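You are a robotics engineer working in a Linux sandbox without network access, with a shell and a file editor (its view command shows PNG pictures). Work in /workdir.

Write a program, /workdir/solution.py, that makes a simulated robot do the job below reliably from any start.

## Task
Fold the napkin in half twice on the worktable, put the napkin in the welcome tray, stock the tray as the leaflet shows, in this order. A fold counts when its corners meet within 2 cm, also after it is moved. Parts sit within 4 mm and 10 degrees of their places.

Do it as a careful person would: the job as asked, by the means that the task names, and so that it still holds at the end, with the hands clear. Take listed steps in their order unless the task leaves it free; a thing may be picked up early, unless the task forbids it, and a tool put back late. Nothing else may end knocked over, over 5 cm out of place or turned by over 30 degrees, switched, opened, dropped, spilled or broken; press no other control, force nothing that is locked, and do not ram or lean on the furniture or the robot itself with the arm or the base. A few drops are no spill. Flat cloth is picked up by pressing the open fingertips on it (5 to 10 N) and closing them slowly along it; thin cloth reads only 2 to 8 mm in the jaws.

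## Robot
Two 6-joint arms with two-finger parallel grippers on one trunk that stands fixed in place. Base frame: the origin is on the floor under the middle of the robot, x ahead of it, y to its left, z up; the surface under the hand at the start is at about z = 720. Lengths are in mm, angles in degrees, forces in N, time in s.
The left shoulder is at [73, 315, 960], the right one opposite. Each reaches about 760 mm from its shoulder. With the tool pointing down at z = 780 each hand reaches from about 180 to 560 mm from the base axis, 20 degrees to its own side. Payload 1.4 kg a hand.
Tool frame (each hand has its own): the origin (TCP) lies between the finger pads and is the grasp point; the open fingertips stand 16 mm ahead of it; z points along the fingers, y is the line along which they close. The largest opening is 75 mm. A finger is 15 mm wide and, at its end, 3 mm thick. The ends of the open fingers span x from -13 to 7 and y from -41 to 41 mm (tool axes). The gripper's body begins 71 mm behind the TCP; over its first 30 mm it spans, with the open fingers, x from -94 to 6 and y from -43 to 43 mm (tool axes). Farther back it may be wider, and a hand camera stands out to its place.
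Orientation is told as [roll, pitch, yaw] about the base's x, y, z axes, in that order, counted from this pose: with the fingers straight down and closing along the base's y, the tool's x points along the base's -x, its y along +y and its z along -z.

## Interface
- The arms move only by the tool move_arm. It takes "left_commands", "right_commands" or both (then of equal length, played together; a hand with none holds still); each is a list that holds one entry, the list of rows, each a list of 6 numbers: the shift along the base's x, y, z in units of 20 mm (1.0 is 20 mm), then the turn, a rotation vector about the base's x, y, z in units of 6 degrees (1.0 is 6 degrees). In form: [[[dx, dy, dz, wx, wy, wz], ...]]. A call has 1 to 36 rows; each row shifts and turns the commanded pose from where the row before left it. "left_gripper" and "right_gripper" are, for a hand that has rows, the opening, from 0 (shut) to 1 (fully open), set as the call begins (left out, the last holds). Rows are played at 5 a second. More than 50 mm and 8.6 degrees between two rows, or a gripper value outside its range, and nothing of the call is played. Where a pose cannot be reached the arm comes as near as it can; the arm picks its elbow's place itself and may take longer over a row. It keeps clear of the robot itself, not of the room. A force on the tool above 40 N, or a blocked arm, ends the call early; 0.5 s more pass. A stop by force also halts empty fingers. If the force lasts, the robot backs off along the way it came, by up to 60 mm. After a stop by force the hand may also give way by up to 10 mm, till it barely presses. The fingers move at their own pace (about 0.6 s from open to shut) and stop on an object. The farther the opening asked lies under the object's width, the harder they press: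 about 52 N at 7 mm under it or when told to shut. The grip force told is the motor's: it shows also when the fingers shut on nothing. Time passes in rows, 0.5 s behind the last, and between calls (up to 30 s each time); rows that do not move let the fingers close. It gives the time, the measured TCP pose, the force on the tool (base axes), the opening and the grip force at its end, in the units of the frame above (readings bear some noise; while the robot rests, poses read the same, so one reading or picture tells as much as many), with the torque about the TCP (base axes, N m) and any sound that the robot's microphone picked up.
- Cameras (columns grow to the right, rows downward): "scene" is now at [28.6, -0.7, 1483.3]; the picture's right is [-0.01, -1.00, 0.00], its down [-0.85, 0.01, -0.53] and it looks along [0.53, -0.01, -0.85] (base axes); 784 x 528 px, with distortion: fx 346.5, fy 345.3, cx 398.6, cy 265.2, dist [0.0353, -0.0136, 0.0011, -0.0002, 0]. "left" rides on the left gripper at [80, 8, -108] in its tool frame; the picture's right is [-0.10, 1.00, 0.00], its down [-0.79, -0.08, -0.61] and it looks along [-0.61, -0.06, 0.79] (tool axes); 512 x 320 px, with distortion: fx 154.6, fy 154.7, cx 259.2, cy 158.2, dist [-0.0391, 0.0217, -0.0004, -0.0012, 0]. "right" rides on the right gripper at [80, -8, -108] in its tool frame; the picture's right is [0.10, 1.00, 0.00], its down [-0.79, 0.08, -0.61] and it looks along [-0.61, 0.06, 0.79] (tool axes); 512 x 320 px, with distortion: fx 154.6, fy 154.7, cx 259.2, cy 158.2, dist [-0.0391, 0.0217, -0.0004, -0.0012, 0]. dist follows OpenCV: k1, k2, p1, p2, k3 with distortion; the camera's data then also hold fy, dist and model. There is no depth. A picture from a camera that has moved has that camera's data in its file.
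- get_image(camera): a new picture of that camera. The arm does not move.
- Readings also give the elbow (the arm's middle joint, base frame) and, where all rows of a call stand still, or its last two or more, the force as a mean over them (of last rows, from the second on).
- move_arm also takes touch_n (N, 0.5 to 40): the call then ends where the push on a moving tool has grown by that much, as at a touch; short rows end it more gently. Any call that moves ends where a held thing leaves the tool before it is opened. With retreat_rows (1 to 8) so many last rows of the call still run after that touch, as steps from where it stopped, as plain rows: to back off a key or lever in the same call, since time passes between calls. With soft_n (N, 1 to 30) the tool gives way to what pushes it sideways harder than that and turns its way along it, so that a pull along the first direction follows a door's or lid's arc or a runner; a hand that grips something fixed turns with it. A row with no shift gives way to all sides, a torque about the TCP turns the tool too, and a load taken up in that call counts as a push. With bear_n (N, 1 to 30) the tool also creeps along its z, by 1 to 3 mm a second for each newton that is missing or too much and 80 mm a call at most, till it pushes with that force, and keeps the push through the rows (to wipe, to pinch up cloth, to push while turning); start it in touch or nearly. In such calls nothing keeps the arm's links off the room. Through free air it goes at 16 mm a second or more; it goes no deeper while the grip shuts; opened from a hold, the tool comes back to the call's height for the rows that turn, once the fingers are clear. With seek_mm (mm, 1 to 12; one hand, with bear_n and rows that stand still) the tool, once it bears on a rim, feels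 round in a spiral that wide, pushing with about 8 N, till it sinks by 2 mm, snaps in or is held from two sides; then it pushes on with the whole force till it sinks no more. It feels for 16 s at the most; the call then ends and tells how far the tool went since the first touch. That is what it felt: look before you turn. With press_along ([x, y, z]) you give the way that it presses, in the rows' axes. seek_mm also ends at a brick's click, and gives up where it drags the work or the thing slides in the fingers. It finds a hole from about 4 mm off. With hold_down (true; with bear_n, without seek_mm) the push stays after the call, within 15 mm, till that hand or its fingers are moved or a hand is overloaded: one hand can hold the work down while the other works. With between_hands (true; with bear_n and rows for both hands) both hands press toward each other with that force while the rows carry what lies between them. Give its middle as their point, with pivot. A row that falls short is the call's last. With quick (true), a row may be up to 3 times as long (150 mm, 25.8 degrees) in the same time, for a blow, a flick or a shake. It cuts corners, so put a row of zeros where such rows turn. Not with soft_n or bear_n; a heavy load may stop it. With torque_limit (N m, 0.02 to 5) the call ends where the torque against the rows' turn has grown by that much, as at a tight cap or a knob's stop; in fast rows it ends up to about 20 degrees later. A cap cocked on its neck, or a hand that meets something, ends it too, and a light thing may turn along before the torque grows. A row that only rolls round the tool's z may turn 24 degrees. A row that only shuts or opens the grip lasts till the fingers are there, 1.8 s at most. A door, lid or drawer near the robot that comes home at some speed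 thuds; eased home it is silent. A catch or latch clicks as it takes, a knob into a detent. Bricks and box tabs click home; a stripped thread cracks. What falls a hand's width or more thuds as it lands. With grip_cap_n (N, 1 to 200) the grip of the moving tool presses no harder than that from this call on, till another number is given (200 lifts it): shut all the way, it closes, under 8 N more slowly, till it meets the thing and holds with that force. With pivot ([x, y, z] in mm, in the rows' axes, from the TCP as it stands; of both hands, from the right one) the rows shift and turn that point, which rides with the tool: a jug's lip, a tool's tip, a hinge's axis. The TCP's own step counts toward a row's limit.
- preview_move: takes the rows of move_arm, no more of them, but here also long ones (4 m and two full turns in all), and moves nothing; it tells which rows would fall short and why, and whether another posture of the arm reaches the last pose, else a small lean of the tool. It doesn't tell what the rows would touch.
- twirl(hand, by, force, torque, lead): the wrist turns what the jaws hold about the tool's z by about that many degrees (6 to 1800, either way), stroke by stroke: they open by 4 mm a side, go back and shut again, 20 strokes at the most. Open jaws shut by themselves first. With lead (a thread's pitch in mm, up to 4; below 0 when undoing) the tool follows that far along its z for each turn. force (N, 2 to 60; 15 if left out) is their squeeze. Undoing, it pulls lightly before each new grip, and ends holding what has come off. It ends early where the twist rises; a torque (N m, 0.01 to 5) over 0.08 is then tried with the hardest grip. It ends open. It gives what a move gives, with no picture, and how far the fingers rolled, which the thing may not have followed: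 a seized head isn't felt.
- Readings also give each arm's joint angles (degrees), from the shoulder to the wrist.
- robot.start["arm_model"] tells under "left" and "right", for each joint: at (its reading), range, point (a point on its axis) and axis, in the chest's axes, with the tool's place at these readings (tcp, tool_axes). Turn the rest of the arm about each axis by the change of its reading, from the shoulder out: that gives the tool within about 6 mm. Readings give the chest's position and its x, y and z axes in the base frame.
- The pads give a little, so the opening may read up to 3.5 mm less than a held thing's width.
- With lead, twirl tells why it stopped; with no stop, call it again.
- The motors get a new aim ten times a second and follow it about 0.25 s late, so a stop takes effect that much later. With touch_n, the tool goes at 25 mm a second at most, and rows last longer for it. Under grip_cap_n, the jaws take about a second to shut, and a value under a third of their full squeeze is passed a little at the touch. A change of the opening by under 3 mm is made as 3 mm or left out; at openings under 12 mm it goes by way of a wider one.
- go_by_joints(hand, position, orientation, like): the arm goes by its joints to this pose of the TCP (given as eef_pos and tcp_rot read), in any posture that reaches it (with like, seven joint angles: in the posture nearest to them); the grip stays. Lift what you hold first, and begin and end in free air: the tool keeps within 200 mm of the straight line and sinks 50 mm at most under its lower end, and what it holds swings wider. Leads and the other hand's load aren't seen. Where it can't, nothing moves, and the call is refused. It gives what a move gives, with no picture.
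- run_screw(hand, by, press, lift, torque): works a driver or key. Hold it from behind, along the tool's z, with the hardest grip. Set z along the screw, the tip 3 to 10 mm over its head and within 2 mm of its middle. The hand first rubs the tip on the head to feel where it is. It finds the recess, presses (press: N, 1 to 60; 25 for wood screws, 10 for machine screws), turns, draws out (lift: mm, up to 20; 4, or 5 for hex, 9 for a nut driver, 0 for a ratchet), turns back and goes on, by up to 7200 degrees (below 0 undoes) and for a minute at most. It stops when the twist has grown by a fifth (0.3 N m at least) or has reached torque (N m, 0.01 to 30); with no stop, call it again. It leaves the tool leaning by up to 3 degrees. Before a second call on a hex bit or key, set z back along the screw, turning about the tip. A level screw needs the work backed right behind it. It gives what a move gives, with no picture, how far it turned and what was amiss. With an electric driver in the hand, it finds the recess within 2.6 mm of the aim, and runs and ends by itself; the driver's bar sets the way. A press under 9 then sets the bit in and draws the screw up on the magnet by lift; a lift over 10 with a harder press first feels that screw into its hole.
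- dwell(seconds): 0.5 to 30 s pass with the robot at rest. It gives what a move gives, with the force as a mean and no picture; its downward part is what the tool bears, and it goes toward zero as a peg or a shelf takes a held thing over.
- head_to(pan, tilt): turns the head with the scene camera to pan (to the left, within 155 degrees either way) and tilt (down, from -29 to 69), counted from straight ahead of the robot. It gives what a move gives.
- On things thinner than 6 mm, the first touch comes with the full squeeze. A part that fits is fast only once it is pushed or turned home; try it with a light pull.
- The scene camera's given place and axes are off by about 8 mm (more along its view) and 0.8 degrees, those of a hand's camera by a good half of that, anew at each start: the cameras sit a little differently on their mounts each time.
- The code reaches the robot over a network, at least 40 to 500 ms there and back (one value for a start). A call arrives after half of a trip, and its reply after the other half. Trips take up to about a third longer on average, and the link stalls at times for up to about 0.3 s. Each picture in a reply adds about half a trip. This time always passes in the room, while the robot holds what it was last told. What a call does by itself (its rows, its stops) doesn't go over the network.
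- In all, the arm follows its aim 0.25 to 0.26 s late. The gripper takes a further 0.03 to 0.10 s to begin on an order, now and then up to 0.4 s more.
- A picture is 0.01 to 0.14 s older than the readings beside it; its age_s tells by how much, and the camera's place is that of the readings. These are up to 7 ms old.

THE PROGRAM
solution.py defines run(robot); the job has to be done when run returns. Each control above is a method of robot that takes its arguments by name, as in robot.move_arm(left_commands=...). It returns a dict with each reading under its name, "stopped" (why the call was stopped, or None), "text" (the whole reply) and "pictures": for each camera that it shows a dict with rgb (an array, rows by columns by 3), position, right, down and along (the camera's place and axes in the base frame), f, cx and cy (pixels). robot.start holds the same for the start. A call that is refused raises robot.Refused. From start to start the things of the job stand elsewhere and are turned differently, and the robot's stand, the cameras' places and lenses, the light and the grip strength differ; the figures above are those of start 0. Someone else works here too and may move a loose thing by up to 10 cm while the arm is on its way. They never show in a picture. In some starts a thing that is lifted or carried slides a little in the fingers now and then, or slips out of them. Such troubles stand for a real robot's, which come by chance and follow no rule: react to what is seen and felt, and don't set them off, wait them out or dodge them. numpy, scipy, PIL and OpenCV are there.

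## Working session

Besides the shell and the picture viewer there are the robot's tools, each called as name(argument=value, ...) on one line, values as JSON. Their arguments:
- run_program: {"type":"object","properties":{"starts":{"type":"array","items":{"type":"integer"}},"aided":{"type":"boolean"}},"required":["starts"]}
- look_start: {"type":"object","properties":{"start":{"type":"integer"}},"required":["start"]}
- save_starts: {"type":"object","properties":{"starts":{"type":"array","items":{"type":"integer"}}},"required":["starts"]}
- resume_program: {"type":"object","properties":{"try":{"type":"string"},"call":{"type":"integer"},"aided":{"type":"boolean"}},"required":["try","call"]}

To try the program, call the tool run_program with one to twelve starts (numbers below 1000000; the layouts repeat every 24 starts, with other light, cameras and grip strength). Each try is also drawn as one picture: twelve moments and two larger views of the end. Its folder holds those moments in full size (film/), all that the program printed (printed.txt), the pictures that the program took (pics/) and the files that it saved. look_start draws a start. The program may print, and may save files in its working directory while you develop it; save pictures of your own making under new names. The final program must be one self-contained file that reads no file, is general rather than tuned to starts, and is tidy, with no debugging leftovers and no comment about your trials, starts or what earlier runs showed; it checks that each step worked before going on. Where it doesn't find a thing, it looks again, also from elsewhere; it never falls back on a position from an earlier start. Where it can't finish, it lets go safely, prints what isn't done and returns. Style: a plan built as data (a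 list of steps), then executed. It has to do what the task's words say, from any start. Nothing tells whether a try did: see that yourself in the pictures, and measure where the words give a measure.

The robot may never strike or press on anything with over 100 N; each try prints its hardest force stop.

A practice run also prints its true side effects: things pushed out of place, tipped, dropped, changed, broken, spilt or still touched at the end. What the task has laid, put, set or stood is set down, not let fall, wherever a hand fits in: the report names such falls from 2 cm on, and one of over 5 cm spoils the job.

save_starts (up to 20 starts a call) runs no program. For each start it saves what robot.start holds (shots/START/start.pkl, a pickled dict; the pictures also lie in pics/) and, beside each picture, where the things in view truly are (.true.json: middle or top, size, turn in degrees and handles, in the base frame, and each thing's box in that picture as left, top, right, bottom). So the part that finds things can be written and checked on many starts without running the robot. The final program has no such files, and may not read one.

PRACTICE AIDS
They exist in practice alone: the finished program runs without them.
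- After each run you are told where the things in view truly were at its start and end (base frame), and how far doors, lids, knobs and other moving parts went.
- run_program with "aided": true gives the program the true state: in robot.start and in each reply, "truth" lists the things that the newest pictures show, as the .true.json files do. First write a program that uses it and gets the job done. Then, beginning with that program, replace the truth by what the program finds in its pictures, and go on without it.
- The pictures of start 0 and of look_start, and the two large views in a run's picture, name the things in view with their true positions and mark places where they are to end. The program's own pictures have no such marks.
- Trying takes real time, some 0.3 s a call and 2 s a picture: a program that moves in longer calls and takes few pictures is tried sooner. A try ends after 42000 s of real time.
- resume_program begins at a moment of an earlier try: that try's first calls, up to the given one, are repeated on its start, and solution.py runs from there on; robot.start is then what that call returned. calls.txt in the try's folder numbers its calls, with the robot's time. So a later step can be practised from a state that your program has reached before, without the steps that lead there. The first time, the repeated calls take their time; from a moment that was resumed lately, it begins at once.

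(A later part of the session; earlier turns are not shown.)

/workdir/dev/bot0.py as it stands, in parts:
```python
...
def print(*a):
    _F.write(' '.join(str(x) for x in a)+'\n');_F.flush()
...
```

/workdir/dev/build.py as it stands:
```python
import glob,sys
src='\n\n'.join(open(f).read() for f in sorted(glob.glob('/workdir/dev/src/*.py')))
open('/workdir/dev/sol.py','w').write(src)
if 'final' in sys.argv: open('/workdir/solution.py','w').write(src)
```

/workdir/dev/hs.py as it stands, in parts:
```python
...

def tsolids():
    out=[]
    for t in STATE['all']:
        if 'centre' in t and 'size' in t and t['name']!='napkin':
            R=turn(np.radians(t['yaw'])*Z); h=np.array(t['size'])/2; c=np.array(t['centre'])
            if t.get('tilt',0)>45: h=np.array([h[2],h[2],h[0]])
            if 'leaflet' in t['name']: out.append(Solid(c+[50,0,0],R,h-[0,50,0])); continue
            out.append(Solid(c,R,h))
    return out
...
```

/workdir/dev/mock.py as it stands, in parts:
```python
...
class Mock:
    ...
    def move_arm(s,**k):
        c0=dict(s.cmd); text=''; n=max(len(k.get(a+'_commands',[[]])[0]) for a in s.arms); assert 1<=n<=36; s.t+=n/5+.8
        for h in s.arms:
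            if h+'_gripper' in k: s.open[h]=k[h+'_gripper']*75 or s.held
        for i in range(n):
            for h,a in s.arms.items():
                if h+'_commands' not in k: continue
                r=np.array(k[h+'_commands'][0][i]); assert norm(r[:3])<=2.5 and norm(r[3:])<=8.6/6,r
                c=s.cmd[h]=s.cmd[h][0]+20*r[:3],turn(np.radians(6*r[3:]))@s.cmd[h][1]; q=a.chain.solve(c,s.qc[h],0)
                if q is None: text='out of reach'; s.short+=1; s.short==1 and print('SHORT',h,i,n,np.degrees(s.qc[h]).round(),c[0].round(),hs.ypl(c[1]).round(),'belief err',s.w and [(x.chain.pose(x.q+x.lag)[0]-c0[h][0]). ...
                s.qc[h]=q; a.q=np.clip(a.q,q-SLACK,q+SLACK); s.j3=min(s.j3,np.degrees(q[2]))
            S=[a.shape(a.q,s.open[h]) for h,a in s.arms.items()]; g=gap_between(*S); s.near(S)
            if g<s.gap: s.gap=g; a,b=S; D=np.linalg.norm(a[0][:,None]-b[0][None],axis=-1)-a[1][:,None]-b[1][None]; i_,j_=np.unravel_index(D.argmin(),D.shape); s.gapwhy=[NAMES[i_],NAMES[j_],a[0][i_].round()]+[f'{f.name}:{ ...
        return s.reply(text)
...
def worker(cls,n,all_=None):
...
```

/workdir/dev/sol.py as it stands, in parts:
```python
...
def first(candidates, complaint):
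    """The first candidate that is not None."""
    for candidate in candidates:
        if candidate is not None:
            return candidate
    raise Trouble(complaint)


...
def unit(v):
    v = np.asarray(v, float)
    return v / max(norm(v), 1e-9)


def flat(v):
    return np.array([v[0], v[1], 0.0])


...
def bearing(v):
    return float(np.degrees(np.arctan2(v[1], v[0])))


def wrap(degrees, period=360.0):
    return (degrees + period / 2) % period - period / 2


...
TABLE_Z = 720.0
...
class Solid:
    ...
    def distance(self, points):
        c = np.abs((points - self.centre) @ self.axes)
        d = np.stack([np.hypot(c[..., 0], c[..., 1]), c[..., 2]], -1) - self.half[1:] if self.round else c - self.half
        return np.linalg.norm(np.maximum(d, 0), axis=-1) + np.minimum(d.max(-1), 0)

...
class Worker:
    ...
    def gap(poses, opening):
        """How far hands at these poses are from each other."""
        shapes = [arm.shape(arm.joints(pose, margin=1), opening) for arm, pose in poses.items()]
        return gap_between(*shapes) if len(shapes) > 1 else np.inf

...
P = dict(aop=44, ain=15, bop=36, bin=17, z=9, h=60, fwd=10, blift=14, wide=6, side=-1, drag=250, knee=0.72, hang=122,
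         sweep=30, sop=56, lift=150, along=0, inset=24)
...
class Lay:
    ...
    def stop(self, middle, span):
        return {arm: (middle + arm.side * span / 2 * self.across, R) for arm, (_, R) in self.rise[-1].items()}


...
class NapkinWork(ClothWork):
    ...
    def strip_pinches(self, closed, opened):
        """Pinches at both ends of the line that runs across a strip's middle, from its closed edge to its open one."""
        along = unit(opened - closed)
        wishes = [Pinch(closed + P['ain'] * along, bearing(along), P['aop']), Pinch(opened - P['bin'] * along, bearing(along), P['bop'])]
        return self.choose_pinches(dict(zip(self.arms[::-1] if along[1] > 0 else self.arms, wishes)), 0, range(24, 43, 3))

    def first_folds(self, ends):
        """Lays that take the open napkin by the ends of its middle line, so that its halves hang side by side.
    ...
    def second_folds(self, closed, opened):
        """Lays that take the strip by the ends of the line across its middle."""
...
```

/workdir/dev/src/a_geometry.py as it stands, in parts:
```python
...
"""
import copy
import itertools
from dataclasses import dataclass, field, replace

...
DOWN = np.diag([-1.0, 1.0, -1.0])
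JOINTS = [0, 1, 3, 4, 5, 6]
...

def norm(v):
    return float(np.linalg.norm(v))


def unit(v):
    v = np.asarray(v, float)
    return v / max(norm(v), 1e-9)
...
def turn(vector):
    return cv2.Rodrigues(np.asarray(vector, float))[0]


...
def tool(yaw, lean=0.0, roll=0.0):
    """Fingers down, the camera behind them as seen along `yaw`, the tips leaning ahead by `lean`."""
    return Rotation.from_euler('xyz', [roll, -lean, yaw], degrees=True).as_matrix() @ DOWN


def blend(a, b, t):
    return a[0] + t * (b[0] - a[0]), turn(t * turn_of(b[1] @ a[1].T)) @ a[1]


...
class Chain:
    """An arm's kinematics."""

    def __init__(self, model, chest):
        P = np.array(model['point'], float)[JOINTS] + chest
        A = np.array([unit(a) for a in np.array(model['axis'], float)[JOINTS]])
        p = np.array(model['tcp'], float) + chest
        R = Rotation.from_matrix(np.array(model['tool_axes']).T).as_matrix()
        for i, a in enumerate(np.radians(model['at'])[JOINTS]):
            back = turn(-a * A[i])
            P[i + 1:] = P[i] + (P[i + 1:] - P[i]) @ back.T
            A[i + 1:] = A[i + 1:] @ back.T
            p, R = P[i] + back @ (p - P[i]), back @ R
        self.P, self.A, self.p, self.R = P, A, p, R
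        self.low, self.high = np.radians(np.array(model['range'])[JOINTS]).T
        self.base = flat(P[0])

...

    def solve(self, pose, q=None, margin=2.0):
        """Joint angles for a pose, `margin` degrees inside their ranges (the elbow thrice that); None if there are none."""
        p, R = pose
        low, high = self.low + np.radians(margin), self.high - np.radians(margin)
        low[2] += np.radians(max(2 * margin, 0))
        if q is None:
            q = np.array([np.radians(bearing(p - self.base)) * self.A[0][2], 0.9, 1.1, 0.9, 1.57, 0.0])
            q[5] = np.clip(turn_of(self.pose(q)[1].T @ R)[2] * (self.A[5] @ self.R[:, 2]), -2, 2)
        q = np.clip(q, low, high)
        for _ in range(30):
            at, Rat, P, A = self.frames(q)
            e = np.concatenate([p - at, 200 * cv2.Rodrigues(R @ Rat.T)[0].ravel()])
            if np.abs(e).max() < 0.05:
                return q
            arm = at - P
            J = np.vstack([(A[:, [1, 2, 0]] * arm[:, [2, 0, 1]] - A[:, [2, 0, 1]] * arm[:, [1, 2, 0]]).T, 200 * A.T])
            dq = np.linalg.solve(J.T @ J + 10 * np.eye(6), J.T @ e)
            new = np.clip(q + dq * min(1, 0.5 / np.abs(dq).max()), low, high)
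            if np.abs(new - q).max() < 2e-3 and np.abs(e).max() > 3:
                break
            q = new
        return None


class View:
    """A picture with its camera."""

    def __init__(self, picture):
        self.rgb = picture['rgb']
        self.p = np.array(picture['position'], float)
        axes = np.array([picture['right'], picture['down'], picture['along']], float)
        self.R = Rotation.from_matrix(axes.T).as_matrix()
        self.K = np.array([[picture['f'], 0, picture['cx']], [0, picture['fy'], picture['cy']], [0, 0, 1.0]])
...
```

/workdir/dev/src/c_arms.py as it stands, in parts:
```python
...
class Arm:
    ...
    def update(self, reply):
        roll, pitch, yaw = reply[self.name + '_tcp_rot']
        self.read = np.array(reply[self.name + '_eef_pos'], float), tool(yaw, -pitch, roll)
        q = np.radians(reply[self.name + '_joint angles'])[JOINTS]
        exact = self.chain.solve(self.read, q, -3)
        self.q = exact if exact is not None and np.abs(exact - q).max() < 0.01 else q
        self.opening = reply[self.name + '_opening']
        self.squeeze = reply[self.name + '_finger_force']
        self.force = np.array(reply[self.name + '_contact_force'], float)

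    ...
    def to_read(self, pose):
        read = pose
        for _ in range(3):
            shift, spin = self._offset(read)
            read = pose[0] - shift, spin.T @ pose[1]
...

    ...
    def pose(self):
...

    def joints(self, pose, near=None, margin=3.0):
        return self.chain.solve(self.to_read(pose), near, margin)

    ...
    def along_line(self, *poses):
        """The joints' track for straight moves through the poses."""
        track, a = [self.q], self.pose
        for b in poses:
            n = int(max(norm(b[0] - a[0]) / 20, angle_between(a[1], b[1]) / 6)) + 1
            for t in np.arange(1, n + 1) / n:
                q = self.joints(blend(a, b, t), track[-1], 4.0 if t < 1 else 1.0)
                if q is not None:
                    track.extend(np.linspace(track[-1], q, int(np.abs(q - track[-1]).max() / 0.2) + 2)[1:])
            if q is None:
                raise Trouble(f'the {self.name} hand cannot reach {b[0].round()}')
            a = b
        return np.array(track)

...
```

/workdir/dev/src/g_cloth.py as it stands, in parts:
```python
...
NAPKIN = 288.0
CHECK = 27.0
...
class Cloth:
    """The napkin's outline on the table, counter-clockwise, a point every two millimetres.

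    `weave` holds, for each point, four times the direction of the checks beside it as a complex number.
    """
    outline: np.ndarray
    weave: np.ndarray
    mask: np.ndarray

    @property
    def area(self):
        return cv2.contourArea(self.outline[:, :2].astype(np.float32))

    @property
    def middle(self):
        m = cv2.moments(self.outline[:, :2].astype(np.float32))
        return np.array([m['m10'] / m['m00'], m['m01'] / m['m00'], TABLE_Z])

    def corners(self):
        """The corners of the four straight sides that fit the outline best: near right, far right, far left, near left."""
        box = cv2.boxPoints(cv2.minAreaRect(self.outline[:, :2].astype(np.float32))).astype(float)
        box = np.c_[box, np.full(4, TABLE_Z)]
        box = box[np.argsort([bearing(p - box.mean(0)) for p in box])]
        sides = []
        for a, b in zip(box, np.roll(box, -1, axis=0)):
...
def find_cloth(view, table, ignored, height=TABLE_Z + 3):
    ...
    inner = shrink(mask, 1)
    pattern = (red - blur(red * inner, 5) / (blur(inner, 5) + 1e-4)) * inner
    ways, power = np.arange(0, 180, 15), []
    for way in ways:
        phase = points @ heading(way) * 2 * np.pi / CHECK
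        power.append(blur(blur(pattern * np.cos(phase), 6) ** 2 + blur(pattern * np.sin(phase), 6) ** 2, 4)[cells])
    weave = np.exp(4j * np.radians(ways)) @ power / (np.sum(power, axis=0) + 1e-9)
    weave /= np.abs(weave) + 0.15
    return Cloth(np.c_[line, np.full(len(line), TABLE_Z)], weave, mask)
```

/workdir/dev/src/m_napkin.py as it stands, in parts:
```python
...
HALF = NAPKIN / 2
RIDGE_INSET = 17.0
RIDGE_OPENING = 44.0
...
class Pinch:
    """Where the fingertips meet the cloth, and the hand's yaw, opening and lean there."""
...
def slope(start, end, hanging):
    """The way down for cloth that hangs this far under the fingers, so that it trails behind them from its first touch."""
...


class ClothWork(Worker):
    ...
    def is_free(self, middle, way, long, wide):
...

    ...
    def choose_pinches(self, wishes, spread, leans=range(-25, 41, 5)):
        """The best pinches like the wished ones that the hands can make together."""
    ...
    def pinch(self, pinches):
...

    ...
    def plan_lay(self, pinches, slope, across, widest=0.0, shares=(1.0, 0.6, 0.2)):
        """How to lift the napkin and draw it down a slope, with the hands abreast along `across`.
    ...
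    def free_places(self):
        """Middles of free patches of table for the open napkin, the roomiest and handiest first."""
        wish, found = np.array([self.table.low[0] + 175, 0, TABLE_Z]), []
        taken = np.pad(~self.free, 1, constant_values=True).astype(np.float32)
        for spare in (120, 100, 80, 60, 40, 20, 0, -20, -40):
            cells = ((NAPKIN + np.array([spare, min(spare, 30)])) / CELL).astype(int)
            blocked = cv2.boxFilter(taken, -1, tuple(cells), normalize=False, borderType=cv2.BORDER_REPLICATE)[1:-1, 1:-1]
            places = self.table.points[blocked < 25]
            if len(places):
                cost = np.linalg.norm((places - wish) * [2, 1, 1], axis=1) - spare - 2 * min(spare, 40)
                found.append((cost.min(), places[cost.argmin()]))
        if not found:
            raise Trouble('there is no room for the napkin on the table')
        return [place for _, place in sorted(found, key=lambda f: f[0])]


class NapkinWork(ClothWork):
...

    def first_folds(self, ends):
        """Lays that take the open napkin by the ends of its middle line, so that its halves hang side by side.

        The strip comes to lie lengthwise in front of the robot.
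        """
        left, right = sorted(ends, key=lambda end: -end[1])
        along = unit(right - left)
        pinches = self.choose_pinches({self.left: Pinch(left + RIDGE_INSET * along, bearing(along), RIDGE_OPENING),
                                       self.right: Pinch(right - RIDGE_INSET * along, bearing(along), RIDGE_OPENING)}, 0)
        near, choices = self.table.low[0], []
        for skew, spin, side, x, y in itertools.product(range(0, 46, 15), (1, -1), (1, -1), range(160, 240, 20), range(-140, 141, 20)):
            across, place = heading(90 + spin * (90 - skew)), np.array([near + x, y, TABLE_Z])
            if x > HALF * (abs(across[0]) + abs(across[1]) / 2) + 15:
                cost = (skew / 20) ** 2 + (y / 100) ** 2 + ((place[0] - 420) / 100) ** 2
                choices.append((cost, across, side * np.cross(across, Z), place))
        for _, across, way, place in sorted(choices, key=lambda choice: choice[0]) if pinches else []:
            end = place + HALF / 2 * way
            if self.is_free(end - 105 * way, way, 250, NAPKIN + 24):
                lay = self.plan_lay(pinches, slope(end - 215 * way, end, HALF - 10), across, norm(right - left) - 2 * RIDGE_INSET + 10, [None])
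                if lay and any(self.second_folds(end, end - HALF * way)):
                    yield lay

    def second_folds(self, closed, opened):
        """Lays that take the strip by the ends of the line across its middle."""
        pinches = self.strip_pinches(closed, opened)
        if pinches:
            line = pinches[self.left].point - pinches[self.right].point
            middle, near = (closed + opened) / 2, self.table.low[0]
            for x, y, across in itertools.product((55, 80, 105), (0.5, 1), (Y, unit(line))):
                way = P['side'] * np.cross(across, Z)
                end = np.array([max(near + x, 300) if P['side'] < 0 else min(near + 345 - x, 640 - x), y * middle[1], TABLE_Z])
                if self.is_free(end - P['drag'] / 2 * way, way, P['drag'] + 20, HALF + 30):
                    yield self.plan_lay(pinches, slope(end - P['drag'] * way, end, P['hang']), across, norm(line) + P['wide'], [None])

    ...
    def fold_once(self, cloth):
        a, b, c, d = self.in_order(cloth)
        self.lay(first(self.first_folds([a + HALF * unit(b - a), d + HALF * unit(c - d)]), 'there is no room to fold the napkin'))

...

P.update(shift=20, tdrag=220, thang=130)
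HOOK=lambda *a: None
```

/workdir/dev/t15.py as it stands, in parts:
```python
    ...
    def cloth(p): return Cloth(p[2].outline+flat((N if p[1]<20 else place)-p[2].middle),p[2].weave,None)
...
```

```bash
cd /workdir/dev; python - <<'E'
p='src/a_geometry.py'; s=open(p).read()
a=s.index("    def solve(self, pose, q=None, margin=2.0):"); b=s.index("class View:")
s=s[:a]+'''    def solve(self, pose, margin=2.0):
        """Joint angles for a pose, `margin` degrees inside their ranges (the elbow thrice that); None if there are none."""
        R = pose[1] @ self.R.T
        wrist = pose[0] + R @ (self.P[5] - self.p)
        swing = math.atan2(wrist[1] - self.base[1], wrist[0] - self.base[0])
        M = turn(-swing * Z) @ R
        s = self.A[4][0]
        pitch, bend, roll = math.atan2(s * M[0, 1], s * M[2, 1]), math.acos(clamp(M[1, 1])), math.atan2(s * M[1, 0], -s * M[1, 2])
        upper, fore, hand = self.links
        aim = complex(wrist[2] - self.P[1][2], math.hypot(*(wrist - self.base)[:2]) + self.base[0] - self.P[1][0])
        aim -= hand * cmath.exp(1j * pitch)
        cosine = (abs(aim) ** 2 - abs(upper) ** 2 - abs(fore) ** 2) / (2 * abs(upper * fore))
        elbow = math.acos(clamp(cosine)) - cmath.phase(fore / upper)
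        shoulder = cmath.phase(aim / (upper + fore * cmath.exp(1j * elbow)))
        q = np.array([swing * self.A[0][2], shoulder, elbow, math.remainder(pitch - shoulder - elbow, math.tau), bend, roll])
        room = math.radians(margin)
        inside = (q >= self.low + room).all() and (q <= self.high - room).all() and elbow >= self.low[2] + 3 * room
        return q if inside and abs(cosine) < 1 else None


'''+s[b:]
s=s.replace("""        self.P, self.A, self.p, self.R = P, A, p, R
""","""        P[1:, 1] = P[0, 1]
        P[5, 2] = P[4, 2]
        self.P, self.A, self.p, self.R = P, np.round(A), p, R
        self.links = [complex(b[2] - a[2], b[0] - a[0]) for a, b in ((P[1], P[2]), (P[2], P[3]), (P[3], P[5]))]
""")
s=s.replace('"""An arm\'s kinematics."""','"""An arm\'s kinematics: a swing, three joints in an upright plane, a bend and a roll."""')
s=s.replace("import copy\nimport itertools\n","import cmath\nimport copy\nimport itertools\nimport math\n")
s=s.replace("def norm(v):\n    return float(np.linalg.norm(v))","def norm(v):\n    return math.sqrt(np.vdot(v, v))\n\n\ndef clamp(value, low=-1.0, high=1.0):\n    return min(max(value, low), high)")
s=s.replace("""    return Rotation.from_euler('xyz', [roll, -lean, yaw], degrees=True).as_matrix() @ DOWN""","""    return turn(math.radians(yaw) * Z) @ turn(-math.radians(lean) * Y) @ turn(math.radians(roll) * X) @ DOWN""")
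open(p,'w').write(s)
p='src/c_arms.py'; s=open(p).read()
s=s.replace("self.chain.solve(self.read, q, -3)","self.chain.solve(self.read, -3)")
s=s.replace("""    def joints(self, pose, near=None, margin=3.0):
        return self.chain.solve(self.to_read(pose), near, margin)""","""    def joints(self, pose, margin=3.0):
        return self.chain.solve(self.to_read(pose), margin)""")
s=s.replace("q = self.joints(blend(a, b, t), track[-1], 4.0 if t < 1 else 1.0)","q = self.joints(blend(a, b, t), 4.0 if t < 1 else 1.0)")
open(p,'w').write(s)
p='mock.py'; s=open(p).read()
s=s.replace("a.chain.solve(c,s.qc[h],0)","a.chain.solve(c,0)"); open(p,'w').write(s)
p='hs.py'; s=open(p).read()
s=s.replace("def tsolids():\n    out=[]","def tsolids():\n    if STATE.get('sid') is not STATE['all']: STATE['sid']=STATE['all']; STATE['sol']=_tsolids()\n    return STATE['sol']\ndef _tsolids():\n    out=[]"); open(p,'w').write(s)
E
python build.py; python - <<'E'
from mock import *
import time
for n in (0,5,30):
  m=Mock(n)
  for k,a in m.arms.items():
    c=a.chain; rng=np.random.default_rng(0); err=[];none=0; t=0
    for i in range(500):
        q=c.low+(c.high-c.low)*rng.uniform(.08,.92,6); q[1]=rng.uniform(0,1.5); p=c.pose(q); t0=time.time(); r=c.solve(p,0); t+=time.time()-t0
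        if r is None: none+=1
        else: err.append(np.abs(r-q).max())
    print(k,none,np.percentile(err,[50,90,100]),t/500,np.degrees(a.q-np.radians(m.start[k+'_joint angles'])[JOINTS]).round(2))
E
cat > t32.py <<'E'
from t31 import *
w,m=worker(NapkinWork,0)
for y in (-100,0,100):
  for x in (370,470):
    for s in (1,-1):
        t=time.time(); p=w.strip_pinches(np.array([x,y-72*s,720.]),np.array([x,y+72*s,720.])); print(x,y,s,p and [(round(q.yaw),q.lean) for q in p.values()],p and round(w.gap({a:q.pose for a,q in p.items()},40)),round(time.time()-t,2))
E
python t32.py
```

```text
left 0 [0. 0. 0.] 2.6647567749023438e-05 [-0.   0.   0.1 -0.  -0.  -0. ]
right 0 [0. 0. 0.] 2.7138710021972657e-05 [ 0.   0.   0.   0.  -0.1  0. ]
left 0 [0. 0. 0.] 2.5789737701416016e-05 [ 0.  -0.   0.1 -0.1 -0.  -0.1]
right 0 [0. 0. 0.] 2.7636528015136718e-05 [-0.1 -0.1  0.1 -0.1  0.  -0. ]
left 0 [0. 0. 0.] 3.238058090209961e-05 [ 0.   0.   0.   0.1 -0.   0.1]
right 0 [0. 0. 0.] 2.5543689727783204e-05 [ 0.   0.  -0.  -0.   0.  -0.1]
370 -100 1 [(90, 36), (-90, 39)] 44 0.03
370 -100 -1 [(-90, 36), (90, 39)] 44 0.03
470 -100 1 None None 0.01
470 -100 -1 None None 0.01
370 0 1 [(90, 39), (-90, 36)] 44 0.03
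370 0 -1 [(-90, 39), (90, 36)] 44 0.02
470 0 1 [(90, 30), (-90, 42)] 39 0.02
470 0 -1 [(-90, 42), (90, 30)] 39 0.02
370 100 1 [(90, 36), (-90, 39)] 44 0.02
370 100 -1 [(-90, 36), (90, 39)] 44 0.02
470 100 1 [(90, 36), (-90, 39)] 44 0.02
470 100 -1 [(-90, 36), (90, 39)] 44 0.02
```

```bash
cd /workdir/dev; time timeout 500 python t31.py 0 2 7 9 14 20 8 16
```

```text
0 c [434.  46.] TROUBLE there is no room to fold the napkin 5s
2 c [484.  76.] TROUBLE there is no room to fold the napkin 5s
7 c [ 484. -176.] TROUBLE there is no room to fold the napkin 4s
9 c [564. -98.] TROUBLE there is no room to fold the napkin 0s
14 c [384.  16.] TROUBLE there is no room to fold the napkin 11s
20 c [466. -62.] TROUBLE there is no room to fold the napkin 1s
8 c [ 434. -112.] TROUBLE there is no room to fold the napkin 6s
16 c [384.   0.] TROUBLE there is no room to fold the napkin 15s
real	0m34.137s
user	0m51.175s
sys	0m0.679s
```

```bash
cd /workdir/dev; cat > t32.py <<'E'
from t31 import *
w,m=worker(NapkinWork,16)
Pt=w.table.points; w.free=np.min([x.distance(Pt+10*Z) for x in hs.tsolids()]+[x.distance(Pt+2*Z) for x in hs.tsolids()],axis=0)>3
h=w.holding; cnt={}
def hold(stop,*a):
    try: return h(stop,*a)
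    except Trouble:
        k=str([(p.round(-1),hs.ypl(R)[:2].round()) for p,R in stop.values()]); cnt[k]=cnt.get(k,0)+1; raise
w.holding=hold
print(list(w.second_folds(np.array([400,-72,720.]),np.array([400,72,720.])))); print(cnt); cnt.clear()
w.second_folds=lambda *a:[1]
l=next((x for x in w.first_folds([np.array([384,144,720.]),np.array([384,-144,720.])]) if x),None); print(l and l.slope,list(cnt.items())[:4])
E
python t32.py | cut -c1-1500
```

```text
[Lay(pinches={<sol.Arm object at 0x7f8550e02c40>: Pinch(point=array([400., -57., 720.]), yaw=90.0, opening=44, lean=36, cost=2.1458569317876086), <sol.Arm object at 0x7f8550921090>: Pinch(point=array([400.,  55., 720.]), yaw=-90.00000000000003, opening=36, lean=39, cost=2.9444493139321217)}, rise=[{<sol.Arm object at 0x7f8550e02c40>: (array([408., -57., 795.]), array([[-0., -1.,  0.],
       [-1.,  0.,  1.],
       [-1.,  0., -1.]])), <sol.Arm object at 0x7f8550921090>: (array([408.,  55., 795.]), array([[ 0.,  1., -0.],
       [ 1., -0., -1.],
       [-1.,  0., -1.]]))}, {<sol.Arm object at 0x7f8550e02c40>: (array([430., -56., 845.]), array([[-0., -1.,  0.],
       [-1.,  0.,  1.],
       [-1.,  0., -1.]])), <sol.Arm object at 0x7f8550921090>: (array([430.,  55., 845.]), array([[ 0.,  1., -0.],
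       [ 1., -0., -1.],
       [-1.,  0., -1.]]))}, {<sol.Arm object at 0x7f8550e02c40>: (array([452., -56., 870.]), array([[-0., -1.,  0.],
       [-1.,  0.,  1.],
       [-1.,  0., -1.]])), <sol.Arm object at 0x7f8550921090>: (array([452.,  55., 870.]), array([[ 0.,  1., -0.],
       [ 1., -0., -1.],
       [-1.,  0., -1.]]))}, {<sol.Arm object at 0x7f8550e02c40>: (array([475., -56., 887.]), array([[-0., -1.,  0.],
       [-1.,  0.,  1.],
       [-1.,  0., -1.]])), <sol.Arm object at 0x7f8550921090>: (array([475.,  54., 887.]), array([[ 0.,  1., -0.],
       [ 1., -0., -1.],
       [-1.,  0., -1.]]))}], across=array([0., 1., 0.]), widest=118.0, slope=[array([550.,   0., 887.]), array([550.,   0., 857.]), array([445.,   0., 808.]), array([330.,   0., 736.]), array([300.,   0., 726.])]), Lay(pinches={<sol.Arm object at 0x7f8550e02c40>: Pinch(point=array([400., -57., 720.]), yaw=90.0, opening=44, lean=36, cost=2.1458569317876086), <sol.Arm object at 0x7f8550921090>: Pinch(point=array([400.,  55., 720.]), yaw=-90.00000000000003, opening=36, lean=39, cost=2.9444493139321217)}, rise=[{<sol.Arm object at 0x7f8550e02c40>: (array([408., -57., 795.]), array([[-0., -1.,  0.],
       [-1.,  0.,  1.],
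       [-1.,  0., -1.]])), <sol.Arm object at 0x7f8550921090>: (array([408.,  55., 795.]), array([[ 0.,  1., -0.],
       [ 1., -0., -1.],
       [-1.,  0., -1.]]))}, {<sol.Arm object at 0x7f8550e02c40>: (array([430., -56., 845.]), array([[-0., -1.,  0.],
       [-1.,  0.,  1.],
       [-1.,  0., -1.]])), <sol.Arm object at 0x7f8550921090>: (array([430.,  55., 845.]), array([[ 0.,  1., -0.],
       [ 1., -0., -1.],
       [-1.,  0., -1.]]))}, {<sol.Arm object at 0x7f8550e02c40>: (array([452., -56., 870.]), array([[-0., -1.,  0.],
       [-1.,  0.,  1.],
       [-1.,  0., -1.]])), <sol.Arm object at 0x7f8550921090>: (array([452.,  55., 870.]), array([[ 0.,  1., -0.],
       [ 1., -0., -1.],
       [-1.,  0., -1.]]))}, {<sol.Arm object at 0x7f8550e02c40>: (array([475., -56., 887.]), array([[-0., -1.,  0.],
       [-1.,  0.,  1.],
       [-1.,  0., -1.]])), <sol.Arm object at 0x7f8550921090>: (array([475.,  54., 887.]), array([[ 0.,  1., -0.],
       [ 1., -0., -1.],
       [-1.,  0., -1.]]))}], across=array([0., 1., 0.]), widest=118.0, slope=[array([550.,   0., 887.]), array([550.,   0., 857.]), array([445.,   0., 808.]), array([330.,   0., 736.]), array([300.,   0., 726.])]), Lay(pinches={<sol.Arm object at 0x7f8550e02c40>: Pinch(point=array([400., -57., 720.]), yaw=90.0, opening=44, lean=36, cost=2.1458569317876086), <sol.Arm object at 0x7f8550921090>: Pinch(point=array([400.,  55., 720.]), yaw=-90.00000000000003, opening=36, lean=39, cost=2.9444493139321217)}, rise=[{<sol.Arm object at 0x7f8550e02c40>: (array([408., -57., 795.]), array([[-0., -1.,  0.],
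       [-1.,  0.,  1.],
       [-1.,  0., -1.]])), <sol.Arm object at 0x7f8550921090>: (array([408.,  55., 795.]), array([[ 0.,  1., -0.],
       [ 1., -0., -1.],
       [-1.,  0., -1.]]))}, {<sol.Arm object at 0x7f8550e02c40>: (array([430., -56., 845.]), array([[-0., -1.,  0.],
       [-1.,  0.,  1.],
       [-1.,  0., -1.]])), <sol.Arm object at 0x7f8550921090>: (array([430.,  55., 845.]), array([[ 0.,  1., -0.],
       [ 1., -0., -1.],
       [-1.,  0., -1.]]))}, {<sol.Arm object at 0x7f8550e02c40>: (array([452., -56., 870.]), array([[-0., -1.,  0.],
       [-1.,  0.,  1.],
       [-1.,  0., -1.]])), <sol.Arm object at 0x7f8550921090>: (array([452.,  55., 870.]), array([[ 0.,  1., -0.],
       [ 1., -0., -1.],
       [-1.,  0., -1.]]))}, {<sol.Arm object at 0x7f8550e02c40>: (array([475., -56., 887.]), array([[-0., -1.,  0.],
       [-1.,  0.,  1.],
       [-1.,  0., -1.]])), <sol.Arm object at 0x7f8550921090>: (array([475.,  54., 887.]), array([[ 0.,  1., -0.],
       [ 1., -0., -1.],
       [-1.,  0., -1.]]))}], across=array([0., 1., 0.]), widest=118.0, slope=[array([550.,   0., 887.]), array([550.,   0., 857.]), array([445.,   0., 808.]), array([330.,   0., 736.]), array([300.,   0., 726.])]), Lay(pinches={<sol.Arm object at 0x7f8550e02c40>: Pinch(point=array([400., -57., 720.]), yaw=90.0, opening=44, lean=36, cost=2.1458569317876086), <sol.Arm object at 0x7f8550921090>: Pinch(point=array([400.,  55., 720.]), yaw=-90.00000000000003, opening=36, lean=39, cost=2.9444493139321217)}, rise=[{<sol.Arm object at 0x7f8550e02c40>: (array([408., -57., 795.]), array([[-0., -1.,  0.],
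       [-1.,  0.,  1.],
       [-1.,  0., -1.]])), <sol.Arm object at 0x7f8550921090>: (array([408.,  55., 795.]), array([[ 0.,  1., -0.],
       [ 1., -0., -1.],
       [-1.,  0., -1.]]))}, {<sol.Arm object at 0x7f8550e02c40>: (array([430., -56., 845.]), array([[-0., -1.,  0.],
       [-1.,  0.,  1.],
       [-1.,  0., -1.]])), <sol.Arm object at 0x7f8550921090>: (array([430.,  55., 845.]), array([[ 0.,  1., -0.],
       [ 1., -0., -1.],
       [-1.,  0., -1.]]))}, {<sol.Arm object at 0x7f8550e02c40>: (array([452., -56., 870.]), array([[-0., -1.,  0.],
       [-1.,  0.,  1.],
       [-1.,  0., -1.]])), <sol.Arm object at 0x7f8550921090>: (array([452.,  55., 870.]), array([[ 0.,  1., -0.],
       [ 1., -0., -1.],
       [-1.,  0., -1.]]))}, {<sol.Arm object at 0x7f8550e02c40>: (array([475., -56., 887.]), array([[-0., -1.,  0.],
       [-1.,  0.,  1.],
       [-1.,  0., -1.]])), <sol.Arm object at 0x7f8550921090>: (array([475.,  54., 887.]), array([[ 0.,  1., -0.],
       [ 1., -0., -1.],
       [-1.,  0., -1.]]))}], across=array([0., 1., 0.]), widest=118.0, slope=[array([550.,   0., 887.]), array([550.,   0., 857.]), array([445.,   0., 808.]), array([330.,   0., 736.]), array([300.,   0., 726.])]), Lay(pinches={<sol.Arm object at 0x7f8550e02c40>: Pinch(point=array([400., -57., 720.]), yaw=90.0, opening=44, lean=36, cost=2.1458569317876086), <sol.Arm object at 0x7f8550921090>: Pinch(point=array([400.,  55., 720.]), yaw=-90.00000000000003, opening=36, lean=39, cost=2.9444493139321217)}, rise=[{<sol.Arm object at 0x7f8550e02c40>: (array([408., -57., 795.]), array([[-0., -1.,  0.],
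       [-1.,  0.,  1.],
       [-1.,  0., -1.]])), <sol.Arm object at 0x7f8550921090>: (array([408.,  55., 795.]), array([[ 0.,  1., -0.],
       [ 1., -0., -1.],
       [-1.,  0., -1.]]))}, {<sol.Arm object at 0x7f8550e02c40>: (array([430., -56., 845.]), array([[-0., -1.,  0.],
       [-1.,  0.,  1.],
       [-1.,  0., -1.]])), <sol.Arm object at 0x7f8550921090>: (array([430.,  55., 845.]), array([[ 0.,  1., -0.],
       [ 1., -0., -1.],
       [-1.,  0., -1.]]))}, {<sol.Arm object at 0x7f8550e02c40>: (array([452., -56., 870.]), array([[-0., -1.,  0.],
       [-1.,  0.,  1.],
       [-1.,  0., -1.]])), <sol.Arm object at 0x7f8550921090>: (array([452.,  55., 870.]), array([[ 0.,  1., -0.],
       [ 1., -0., -1.],
       [-1.,  0., -1.]]))}, {<sol.Arm object at 0x7f8550e02c40>: (array([475., -56., 887.]), array([[-0., -1.,  0.],
       [-1.,  0.,  1.],
       [-1.,  0., -1.]])), <sol.Arm object at 0x7f8550921090>: (array([475.,  54., 887.]), array([[ 0.,  1., -0.],
       [ 1., -0., -1.],
       [-1.,  0., -1.]]))}], across=array([0., 1., 0.]), widest=118.0, slope=[array([550.,   0., 887.]), array([550.,   0., 857.]), array([445.,   0., 808.]), array([330.,   0., 736.]), array([300.,   0., 726.])]), Lay(pinches={<sol.Arm object at 0x7f8550e02c40>: Pinch(point=array([400., -57., 720.]), yaw=90.0, opening=44, lean=36, cost=2.1458569317876086), <sol.Arm object at 0x7f8550921090>: Pinch(point=array([400.,  55., 720.]), yaw=-90.00000000000003, opening=36, lean=39, cost=2.9444493139321217)}, rise=[{<sol.Arm object at 0x7f8550e02c40>: (array([408., -57., 795.]), array([[-0., -1.,  0.],
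       [-1.,  0.,  1.],
       [-1.,  0., -1.]])), <sol.Arm object at 0x7f8550921090>: (array([408.,  55., 795.]), array([[ 0.,  1., -0.],
       [ 1., -0., -1.],
       [-1.,  0., -1.]]))}, {<sol.Arm object at 0x7f8550e02c40>: (array([430., -56., 845.]), array([[-0., -1.,  0.],
       [-1.,  0.,  1.],
       [-1.,  0., -1.]])), <sol.Arm object at 0x7f8550921090>: (array([430.,  55., 845.]), array([[ 0.,  1., -0.],
       [ 1., -0., -1.],
       [-1.,  0., -1.]]))}, {<sol.Arm object at 0x7f8550e02c40>: (array([452., -56., 870.]), array([[-0., -1.,  0.],
       [-1.,  0.,  1.],
       [-1.,  0., -1.]])), <sol.Arm object at 0x7f8550921090>: (array([452.,  55., 870.]), array([[ 0.,  1., -0.],
       [ 1., -0., -1.],
       [-1.,  0., -1.]]))}, {<sol.Arm object at 0x7f8550e02c40>: (array([475., -56., 887.]), array([[-0., -1.,  0.],
       [-1.,  0.,  1.],
       [-1.,  0., -1.]])), <sol.Arm object at 0x7f8550921090>: (array([475.,  54., 887.]), array([[ 0.,  1., -0.],
       [ 1., -0., -1.],
       [-1.,  0., -1.]]))}], across=array([0., 1., 0.]), widest=118.0, slope=[array([550.,   0., 887.]), array([550.,   0., 857.]), array([445.,   0., 808.]), array([330.,   0., 736.]), array([300.,   0., 726.])]), Lay(pinches={<sol.Arm object at 0x7f8550e02c40>: Pinch(point=array([400., -57., 720.]), yaw=90.0, opening=44, lean=36, cost=2.1458569317876086), <sol.Arm object at 0x7f8550921090>: Pinch(point=array([400.,  55., 720.]), yaw=-90.00000000000003, opening=36, lean=39, cost=2.9444493139321217)}, rise=[{<sol.Arm object at 0x7f8550e02c40>: (array([408., -57., 795.]), array([[-0., -1.,  0.],
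       [-1.,  0.,  1.],
       [-1.,  0., -1.]])), <sol.Arm object at 0x7f8550921090>: (array([408.,  55., 795.]), array([[ 0.,  1., -0.],
       [ 1., -0., -1.],
       [-1.,  0., -1.]]))}, {<sol.Arm object at 0x7f8550e02c40>: (array([430., -56., 845.]), array([[-0., -1.,  0.],
       [-1.,  0.,  1.],
       [-1.,  0., -1.]])), <sol.Arm object at 0x7f8550921090>: (array([430.,  55., 845.]), array([[ 0.,  1., -0.],
       [ 1., -0., -1.],
       [-1.,  0., -1.]]))}, {<sol.Arm object at 0x7f8550e02c40>: (array([452., -56., 870.]), array([[-0., -1.,  0.],
       [-1.,  0.,  1.],
       [-1.,  0., -1.]])), <sol.Arm object at 0x7f8550921090>: (array([452.,  55., 870.]), array([[ 0.,  1., -0.],
       [ 1., -0., -1.],
       [-1.,  0., -1.]]))}, {<sol.Arm object at 0x7f8550e02c40>: (array([475., -56., 887.]), array([[-0., -1.,  0.],
       [-1.,  0.,  1.],
       [-1.,  0., -1.]])), <sol.Arm object at 0x7f8550921090>: (array([475.,  54., 887.]), array([[ 0.,  1., -0.],
       [ 1., -0., -1.],
       [-1.,  0., -1.]]))}], across=array([0., 1., 0.]), widest=118.0, slope=[array([550.,   0., 887.]), array([550.,   0., 857.]), array([445.,   0., 808.]), array([330.,   0., 736.]), array([300.,   0., 726.])]), Lay(pinches={<sol.Arm object at 0x7f8550e02c40>: Pinch(point=array([400., -57., 720.]), yaw=90.0, opening=44, lean=36, cost=2.1458569317876086), <sol.Arm object at 0x7f8550921090>: Pinch(point=array([400.,  55., 720.]), yaw=-90.00000000000003, opening=36, lean=39, cost=2.9444493139321217)}, rise=[{<sol.Arm object at 0x7f8550e02c40>: (array([408., -57., 795.]), array([[-0., -1.,  0.],
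       [-1.,  0.,  1.],
       [-1.,  0., -1.]])), <sol.Arm object at 0x7f8550921090>: (array([408.,  55., 795.]), array([[ 0.,  1., -0.],
       [ 1., -0., -1.],
       [-1.,  0., -1.]]))}, {<sol.Arm object at 0x7f8550e02c40>: (array([430., -56., 845.]), array([[-0., -1.,  0.],
       [-1.,  0.,  1.],
       [-1.,  0., -1.]])), <sol.Arm object at 0x7f8550921090>: (array([430.,  55., 845.]), array([[ 0.,  1., -0.],
       [ 1., -0., -1.],
       [-1.,  0., -1.]]))}, {<sol.Arm object at 0x7f8550e02c40>: (array([452., -56., 870.]), array([[-0., -1.,  0.],
       [-1.,  0.,  1.],
       [-1.,  0., -1.]])), <sol.Arm object at 0x7f8550921090>: (array([452.,  55., 870.]), array([[ 0.,  1., -0.],
       [ 1., -0., -1.],
       [-1.,  0., -1.]]))}, {<sol.Arm object at 0x7f8550e02c40>: (array([475., -56., 887.]), array([[-0., -1.,  0.],
       [-1.,  0.,  1.],
       [-1.,  0., -1.]])), <sol.Arm object at 0x7f8550921090>: (array([475.,  54., 887.]), array([[ 0.,  1., -0.],
       [ 1., -0., -1.],
       [-1.,  0., -1.]]))}], across=array([0., 1., 0.]), widest=118.0, slope=[array([550.,   0., 887.]), array([550.,   0., 857.]), array([445.,   0., 808.]), array([330.,   0., 736.]), array([300.,   0., 726.])]), Lay(pinches={<sol.Arm object at 0x7f8550e02c40>: Pinch(point=array([400., -57., 720.]), yaw=90.0, opening=44, lean=36, cost=2.1458569317876086), <sol.Arm object at 0x7f8550921090>: Pinch(point=array([400.,  55., 720.]), yaw=-90.00000000000003, opening=36, lean=39, cost=2.9444493139321217)}, rise=[{<sol.Arm object at 0x7f8550e02c40>: (array([408., -57., 795.]), array([[-0., -1.,  0.],
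       [-1.,  0.,  1.],
       [-1.,  0., -1.]])), <sol.Arm object at 0x7f8550921090>: (array([408.,  55., 795.]), array([[ 0.,  1., -0.],
       [ 1., -0., -1.],
       [-1.,  0., -1.]]))}, {<sol.Arm object at 0x7f8550e02c40>: (array([433., -56., 845.]), array([[-0., -1.,  0.],
       [-1.,  0.,  1.],
       [-1.,  0., -1.]])), <sol.Arm object at 0x7f8550921090>: (array([433.,  55., 845.]), array([[ 0.,  1., -0.],
       [ 1., -0., -1.],
       [-1.,  0., -1.]]))}, {<sol.Arm object at 0x7f8550e02c40>: (array([458., -56., 870.]), array([[-0., -1.,  0.],
       [-1.,  0.,  1.],
       [-1.,  0., -1.]])), <sol.Arm object at 0x7f8550921090>: (array([458.,  55., 870.]), array([[ 0.,  1., -0.],
       [ 1., -0., -1.],
       [-1.,  0., -1.]]))}, {<sol.Arm object at 0x7f8550e02c40>: (array([482., -56., 887.]), array([[-0., -1.,  0.],
       [-1.,  0.,  1.],
       [-1.,  0., -1.]])), <sol.Arm object at 0x7f8550921090>: (array([482.,  54., 887.]), array([[ 0.,  1., -0.],
       [ 1., -0., -1.],
       [-1.,  0., -1.]]))}], across=array([0., 1., 0.]), widest=118.0, slope=[array([565.,   0., 887.]), array([565.,   0., 857.]), array([460.,   0., 808.]), array([345.,   0., 736.]), array([315.,   0., 726.])]), Lay(pinches={<sol.Arm object at 0x7f8550e02c40>: Pinch(point=array([400., -57., 720.]), yaw=90.0, opening=44, lean=36, cost=2.1458569317876086), <sol.Arm object at 0x7f8550921090>: Pinch(point=array([400.,  55., 720.]), yaw=-90.00000000000003, opening=36, lean=39, cost=2.9444493139321217)}, rise=[{<sol.Arm object at 0x7f8550e02c40>: (array([408., -57., 795.]), array([[-0., -1.,  0.],
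       [-1.,  0.,  1.],
       [-1.,  0., -1.]])), <sol.Arm object at 0x7f8550921090>: (array([408.,  55., 795.]), array([[ 0.,  1., -0.],
       [ 1., -0., -1.],
       [-1.,  0., -1.]]))}, {<sol.Arm object at 0x7f8550e02c40>: (array([433., -56., 845.]), array([[-0., -1.,  0.],
       [-1.,  0.,  1.],
       [-1.,  0., -1.]])), <sol.Arm object at 0x7f8550921090>: (array([433.,  55., 845.]), array([[ 0.,  1., -0.],
       [ 1., -0., -1.],
       [-1.,  0., -1.]]))}, {<sol.Arm object at 0x7f8550e02c40>: (array([458., -56., 870.]), array([[-0., -1.,  0.],
       [-1.,  0.,  1.],
       [-1.,  0., -1.]])), <sol.Arm object at 0x7f8550921090>: (array([458.,  55., 870.]), array([[ 0.,  1., -0.],
       [ 1., -0., -1.],
       [-1.,  0., -1.]]))}, {<sol.Arm object at 0x7f8550e02c40>: (array([482., -56., 887.]), array([[-0., -1.,  0.],
       [-1.,  0.,  1.],
       [-1.,  0., -1.]])), <sol.Arm object at 0x7f8550921090>: (array([482.,  54., 887.]), array([[ 0.,  1., -0.],
       [ 1., -0., -1.],
       [-1.,  0., -1.]]))}], across=array([0., 1., 0.]), widest=118.0, slope=[array([565.,   0., 887.]), array([565.,   0., 857.]), array([460.,   0., 808.]), array([345.,   0., 736.]), array([315.,   0., 726.])]), Lay(pinches={<sol.Arm object at 0x7f8550e02c40>: Pinch(point=array([400., -57., 720.]), yaw=90.0, opening=44, lean=36, cost=2.1458569317876086), <sol.Arm object at 0x7f8550921090>: Pinch(point=array([400.,  55., 720.]), yaw=-90.00000000000003, opening=36, lean=39, cost=2.9444493139321217)}, rise=[{<sol.Arm object at 0x7f8550e02c40>: (array([408., -57., 795.]), array([[-0., -1.,  0.],
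       [-1.,  0.,  1.],
       [-1.,  0., -1.]])), <sol.Arm object at 0x7f8550921090>: (array([408.,  55., 795.]), array([[ 0.,  1., -0.],
       [ 1., -0., -1.],
       [-1.,  0., -1.]]))}, {<sol.Arm object at 0x7f8550e02c40>: (array([433., -56., 845.]), array([[-0., -1.,  0.],
       [-1.,  0.,  1.],
       [-1.,  0., -1.]])), <sol.Arm object at 0x7f8550921090>: (array([433.,  55., 845.]), array([[ 0.,  1., -0.],
       [ 1., -0., -1.],
       [-1.,  0., -1.]]))}, {<sol.Arm object at 0x7f8550e02c40>: (array([458., -56., 870.]), array([[-0., -1.,  0.],
       [-1.,  0.,  1.],
       [-1.,  0., -1.]])), <sol.Arm object at 0x7f8550921090>: (array([458.,  55., 870.]), array([[ 0.,  1., -0.],
       [ 1., -0., -1.],
       [-1.,  0., -1.]]))}, {<sol.Arm object at 0x7f8550e02c40>: (array([482., -56., 887.]), array([[-0., -1.,  0.],
       [-1.,  0.,  1.],
       [-1.,  0., -1.]])), <sol.Arm object at 0x7f8550921090>: (array([482.,  54., 887.]), array([[ 0.,  1., -0.],
       [ 1., -0., -1.],
       [-1.,  0., -1.]]))}], across=array([0., 1., 0.]), widest=118.0, slope=[array([565.,   0., 887.]), array([565.,   0., 857.]), array([460.,   0., 808.]), array([345.,   0., 736.]), array([315.,   0., 726.])]), Lay(pinches={<sol.Arm object at 0x7f8550e02c40>: Pinch(point=array([400., -57., 720.]), yaw=90.0, opening=44, lean=36, cost=2.1458569317876086), <sol.Arm object at 0x7f8550921090>: Pinch(point=array([400.,  55., 720.]), yaw=-90.00000000000003, opening=36, lean=39, cost=2.9444493139321217)}, rise=[{<sol.Arm object at 0x7f8550e02c40>: (array([408., -57., 795.]), array([[-0., -1.,  0.],
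       [-1.,  0.,  1.],
       [-1.,  0., -1.]])), <sol.Arm object at 0x7f8550921090>: (array([408.,  55., 795.]), array([[ 0.,  1., -0.],
       [ 1., -0., -1.],
       [-1.,  0., -1.]]))}, {<sol.Arm object at 0x7f8550e02c40>: (array([433., -56., 845.]), array([[-0., -1.,  0.],
       [-1.,  0.,  1.],
       [-1.,  0., -1.]])), <sol.Arm object at 0x7f8550921090>: (array([433.,  55., 845.]), array([[ 0.,  1., -0.],
       [ 1., -0., -1.],
       [-1.,  0., -1.]]))}, {<sol.Arm object at 0x7f8550e02c40>: (array([458., -56., 870.]), array([[-0., -1.,  0.],
       [-1.,  0.,  1.],
       [-1.,  0., -1.]])), <sol.Arm object at 0x7f8550921090>: (array([458.,  55., 870.]), array([[ 0.,  1., -0.],
       [ 1., -0., -1.],
       [-1.,  0., -1.]]))}, {<sol.Arm object at 0x7f8550e02c40>: (array([482., -56., 887.]), array([[-0., -1.,  0.],
       [-1.,  0.,  1.],
       [-1.,  0., -1.]])), <sol.Arm object at 0x7f8550921090>: (array([482.,  54., 887.]), array([[ 0.,  1., -0.],
       [ 1., -0., -1.],
       [-1.,  0., -1.]]))}], across=array([0., 1., 0.]), widest=118.0, slope=[array([565.,   0., 887.]), array([565.,   0., 857.]), array([460.,   0., 808.]), array([345.,   0., 736.]), array([315.,   0., 726.])])]
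{}
[array([511., 121., 899.]), array([511., 121., 869.]), array([447.,  57., 816.]), array([377., -13., 737.]), array([359., -31., 726.])] [('[(array([280.,  70., 730.]), array([0., 5.])), (array([540.,  70., 730.]), array([180.,   5.]))]', 1), ('[(array([300.,  70., 730.]), array([0., 5.])), (array([560.,  70., 730.]), array([180.,   5.]))]', 1), ('[(array([280., -70., 730.]), array([0., 5.])), (array([540., -70., 730.]), array([180.,   5.]))]', 1), ('[(array([300., -70., 730.]), array([0., 5.])), (array([560., -70., 730.]), array([180.,   5.]))]', 1)]
```

```bash
cd /workdir/dev; python - <<'E'
p='src/m_napkin.py'; s=open(p).read()
a=s.index("    def first_folds(self, ends):"); b=s.index("    def second_folds(")
s=s[:a]+'''    def first_folds(self, ends):
        """Lays that take the open napkin by the ends of its middle line, so that its halves hang side by side.

        The strip comes to lie lengthwise in front of the robot.
        """
        near, far = sorted(ends, key=lambda end: end[0])
        along, choices = unit(far - near), []
        wishes = [Pinch(end + RIDGE_INSET * way, bearing(along), RIDGE_OPENING) for end, way in ((near, along), (far, -along))]
        for arms in (self.arms, self.arms[::-1]):
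            pinches = self.choose_pinches(dict(zip(arms, wishes)), 0, range(-25, 46, 5))
            for side, x, y in itertools.product((1, -1), (158, 178, 198), range(-160, 161, 20)) if pinches else []:
                place = np.array([self.table.low[0] + x, y, TABLE_Z])
                stretch = norm(flat(place + HALF * X + side * HALF / 2 * Y) - arms[1].chain.base)
                cost = sum(pinch.cost for pinch in pinches.values()) + (y / 70) ** 2 + ((place[0] - 420) / 60) ** 2 + (stretch / 600) ** 8
                choices.append((cost, pinches, arms[1].side * X, side * Y, place + side * HALF / 2 * Y))
        for _, pinches, across, way, end in sorted(choices, key=lambda choice: choice[0]):
            if self.is_free(end - 88 * way, way, 215, NAPKIN + 16):
                lay = self.plan_lay(pinches, slope(end - 215 * way, end, HALF - 10), across, norm(far - near) - 2 * RIDGE_INSET + 10, [None])
                if lay and any(self.second_folds(end, end - HALF * way)):
                    yield lay

'''+s[b:]
s=s.replace("""        self.lay(first(self.first_folds([a + HALF * unit(b - a), d + HALF * unit(c - d)]), 'there is no room to fold the napkin'))""",
"""        loose, held = (a + d) / 2, (b + c) / 2
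        across = unit(d - a)
        if P['snap']:
            phases = [cloth.phase(end, across) for end in (loose, held)]
            border = np.sign(phases[0]) * CHECK / 4
            HOOK('snap', [wrap(border - phase, CHECK) for phase in phases])
            loose, held = (end + wrap(border - phase, CHECK) * across for end, phase in zip((loose, held), phases))
        self.lay(first(self.first_folds([loose, held]), 'there is no room to fold the napkin'))""")
s=s.replace("P.update(shift=20,","P.update(snap=0, shift=20,").replace("self.table.low[0] + 175, 0","self.table.low[0] + 168, 0")
open(p,'w').write(s)
p='src/g_cloth.py'; s=open(p).read()
s=s.replace("""    weave: np.ndarray
    mask: np.ndarray
""","""    weave: np.ndarray
    mask: np.ndarray
    points: np.ndarray = None
    redness: np.ndarray = None

    def phase(self, point, across):
        \"\"\"How far a point lies beyond the middle of the nearest red stripe, counted along `across`.\"\"\"
        d = self.points - point
        weights = np.exp(-(d @ across / 20) ** 2 / 2 - (d @ np.cross(Z, across) / 25) ** 2 / 2)
        return -np.angle((weights * self.redness) @ np.exp(2j * np.pi * (d @ across) / CHECK)) * CHECK / (2 * np.pi)
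""")
s=s.replace("weave, mask)","weave, mask, table.points[inner], pattern[inner])")
open(p,'w').write(s)
E
python build.py; time timeout 550 python t31.py $(seq 0 23) | cut -c1-260
```

```text
0 c [428.  46.] TROUBLE there is no room to fold the napkin 0s
1 c [428. -58.] TROUBLE there is no room to fold the napkin 0s
2 c [478.  76.] | [(3 30) (3 25)] w90 [468.  20.] 1s  | [(-90 36) (90 39)] w180 [437.  10.] 0s  TROUBLE the tray is out of reach 0s
3 c [428.   0.] TROUBLE there is no room to fold the napkin 0s
4 c [478. -52.] | [(3 35) (3 30)] w-90 [488. -80.] 2s  | [(90 30) (-90 42)] w180 [437. -40.] 0s gap 36  room 2 (left cam vs 10@[470. 190. 757.] nib [446.  18. 768.] in ['fold_again' 'lay' 'carry' 'move']) j3 41 short 0 TROUBLE the tray is out of reach 0s
5 c [428.  34.] TROUBLE there is no room to fold the napkin 0s
6 c [578.  72.] TROUBLE there is no room to fold the napkin 0s
7 c [ 478. -176.] | [(-3 35) (-3 25)] w-90 [ 488. -100.] 1s  | [(90 42) (-90 33)] w180 [ 437. -100.] 0s  TROUBLE the tray is out of reach 0s
8 c [ 428. -112.] TROUBLE there is no room to fold the napkin 0s
9 c [564. -98.] | [(-3 45) (-3 45)] w-90 [ 488. -100.] 1s  | [(90 33) (-90 39)] w180 [ 487. -100.] 1s  TROUBLE the tray is out of reach 0s
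10 c [478. -16.] | [(3 30) (3 40)] w90 [468. -20.] 3s  | [(-90 36) (90 39)] w180 [487. -20.] 1s  TROUBLE the tray is out of reach 0s
11 c [502.  -2.] TROUBLE there is no room to fold the napkin 1s
12 c [478. 124.] TROUBLE there is no room to fold the napkin 2s
13 c [428.  40.] TROUBLE there is no room to fold the napkin 0s
14 c [378.  16.] TROUBLE there is no room to fold the napkin 0s
15 c [478. -44.] | [(-3 25) (-3 30)] w-90 [ 468. -100.] 2s  | [(90 30) (-90 42)] w180 [ 487. -100.] 1s  TROUBLE the tray is out of reach 0s
16 c [378.   0.] TROUBLE there is no room to fold the napkin 0s
17 c [484. 112.] TROUBLE there is no room to fold the napkin 2s
18 c [428.  42.] TROUBLE there is no room to fold the napkin 0s
19 c [478. -22.] TROUBLE there is no room to fold the napkin 12s
20 c [464. -60.] TROUBLE there is no room to fold the napkin 2s
21 c [420.  92.] TROUBLE there is no room to fold the napkin 0s
22 c [478. -12.] | [(3 30) (3 35)] w-90 [468. -40.] 2s gap 18 ['fore' 'fore' array([ 292. -106. 1028.]) 'lay:1241' 'let_go:1177' 'move:677' 'follow:671'] room 9  j3 32 short 0 | [(90 36) (-90 39)] w180 [437. -40.] 1s  TROUBLE the tray is out of reach 0s
23 c [428. -12.] TROUBLE there is no room to fold the napkin 0s
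real	0m29.983s
user	0m52.378s
sys	0m1.403s
```

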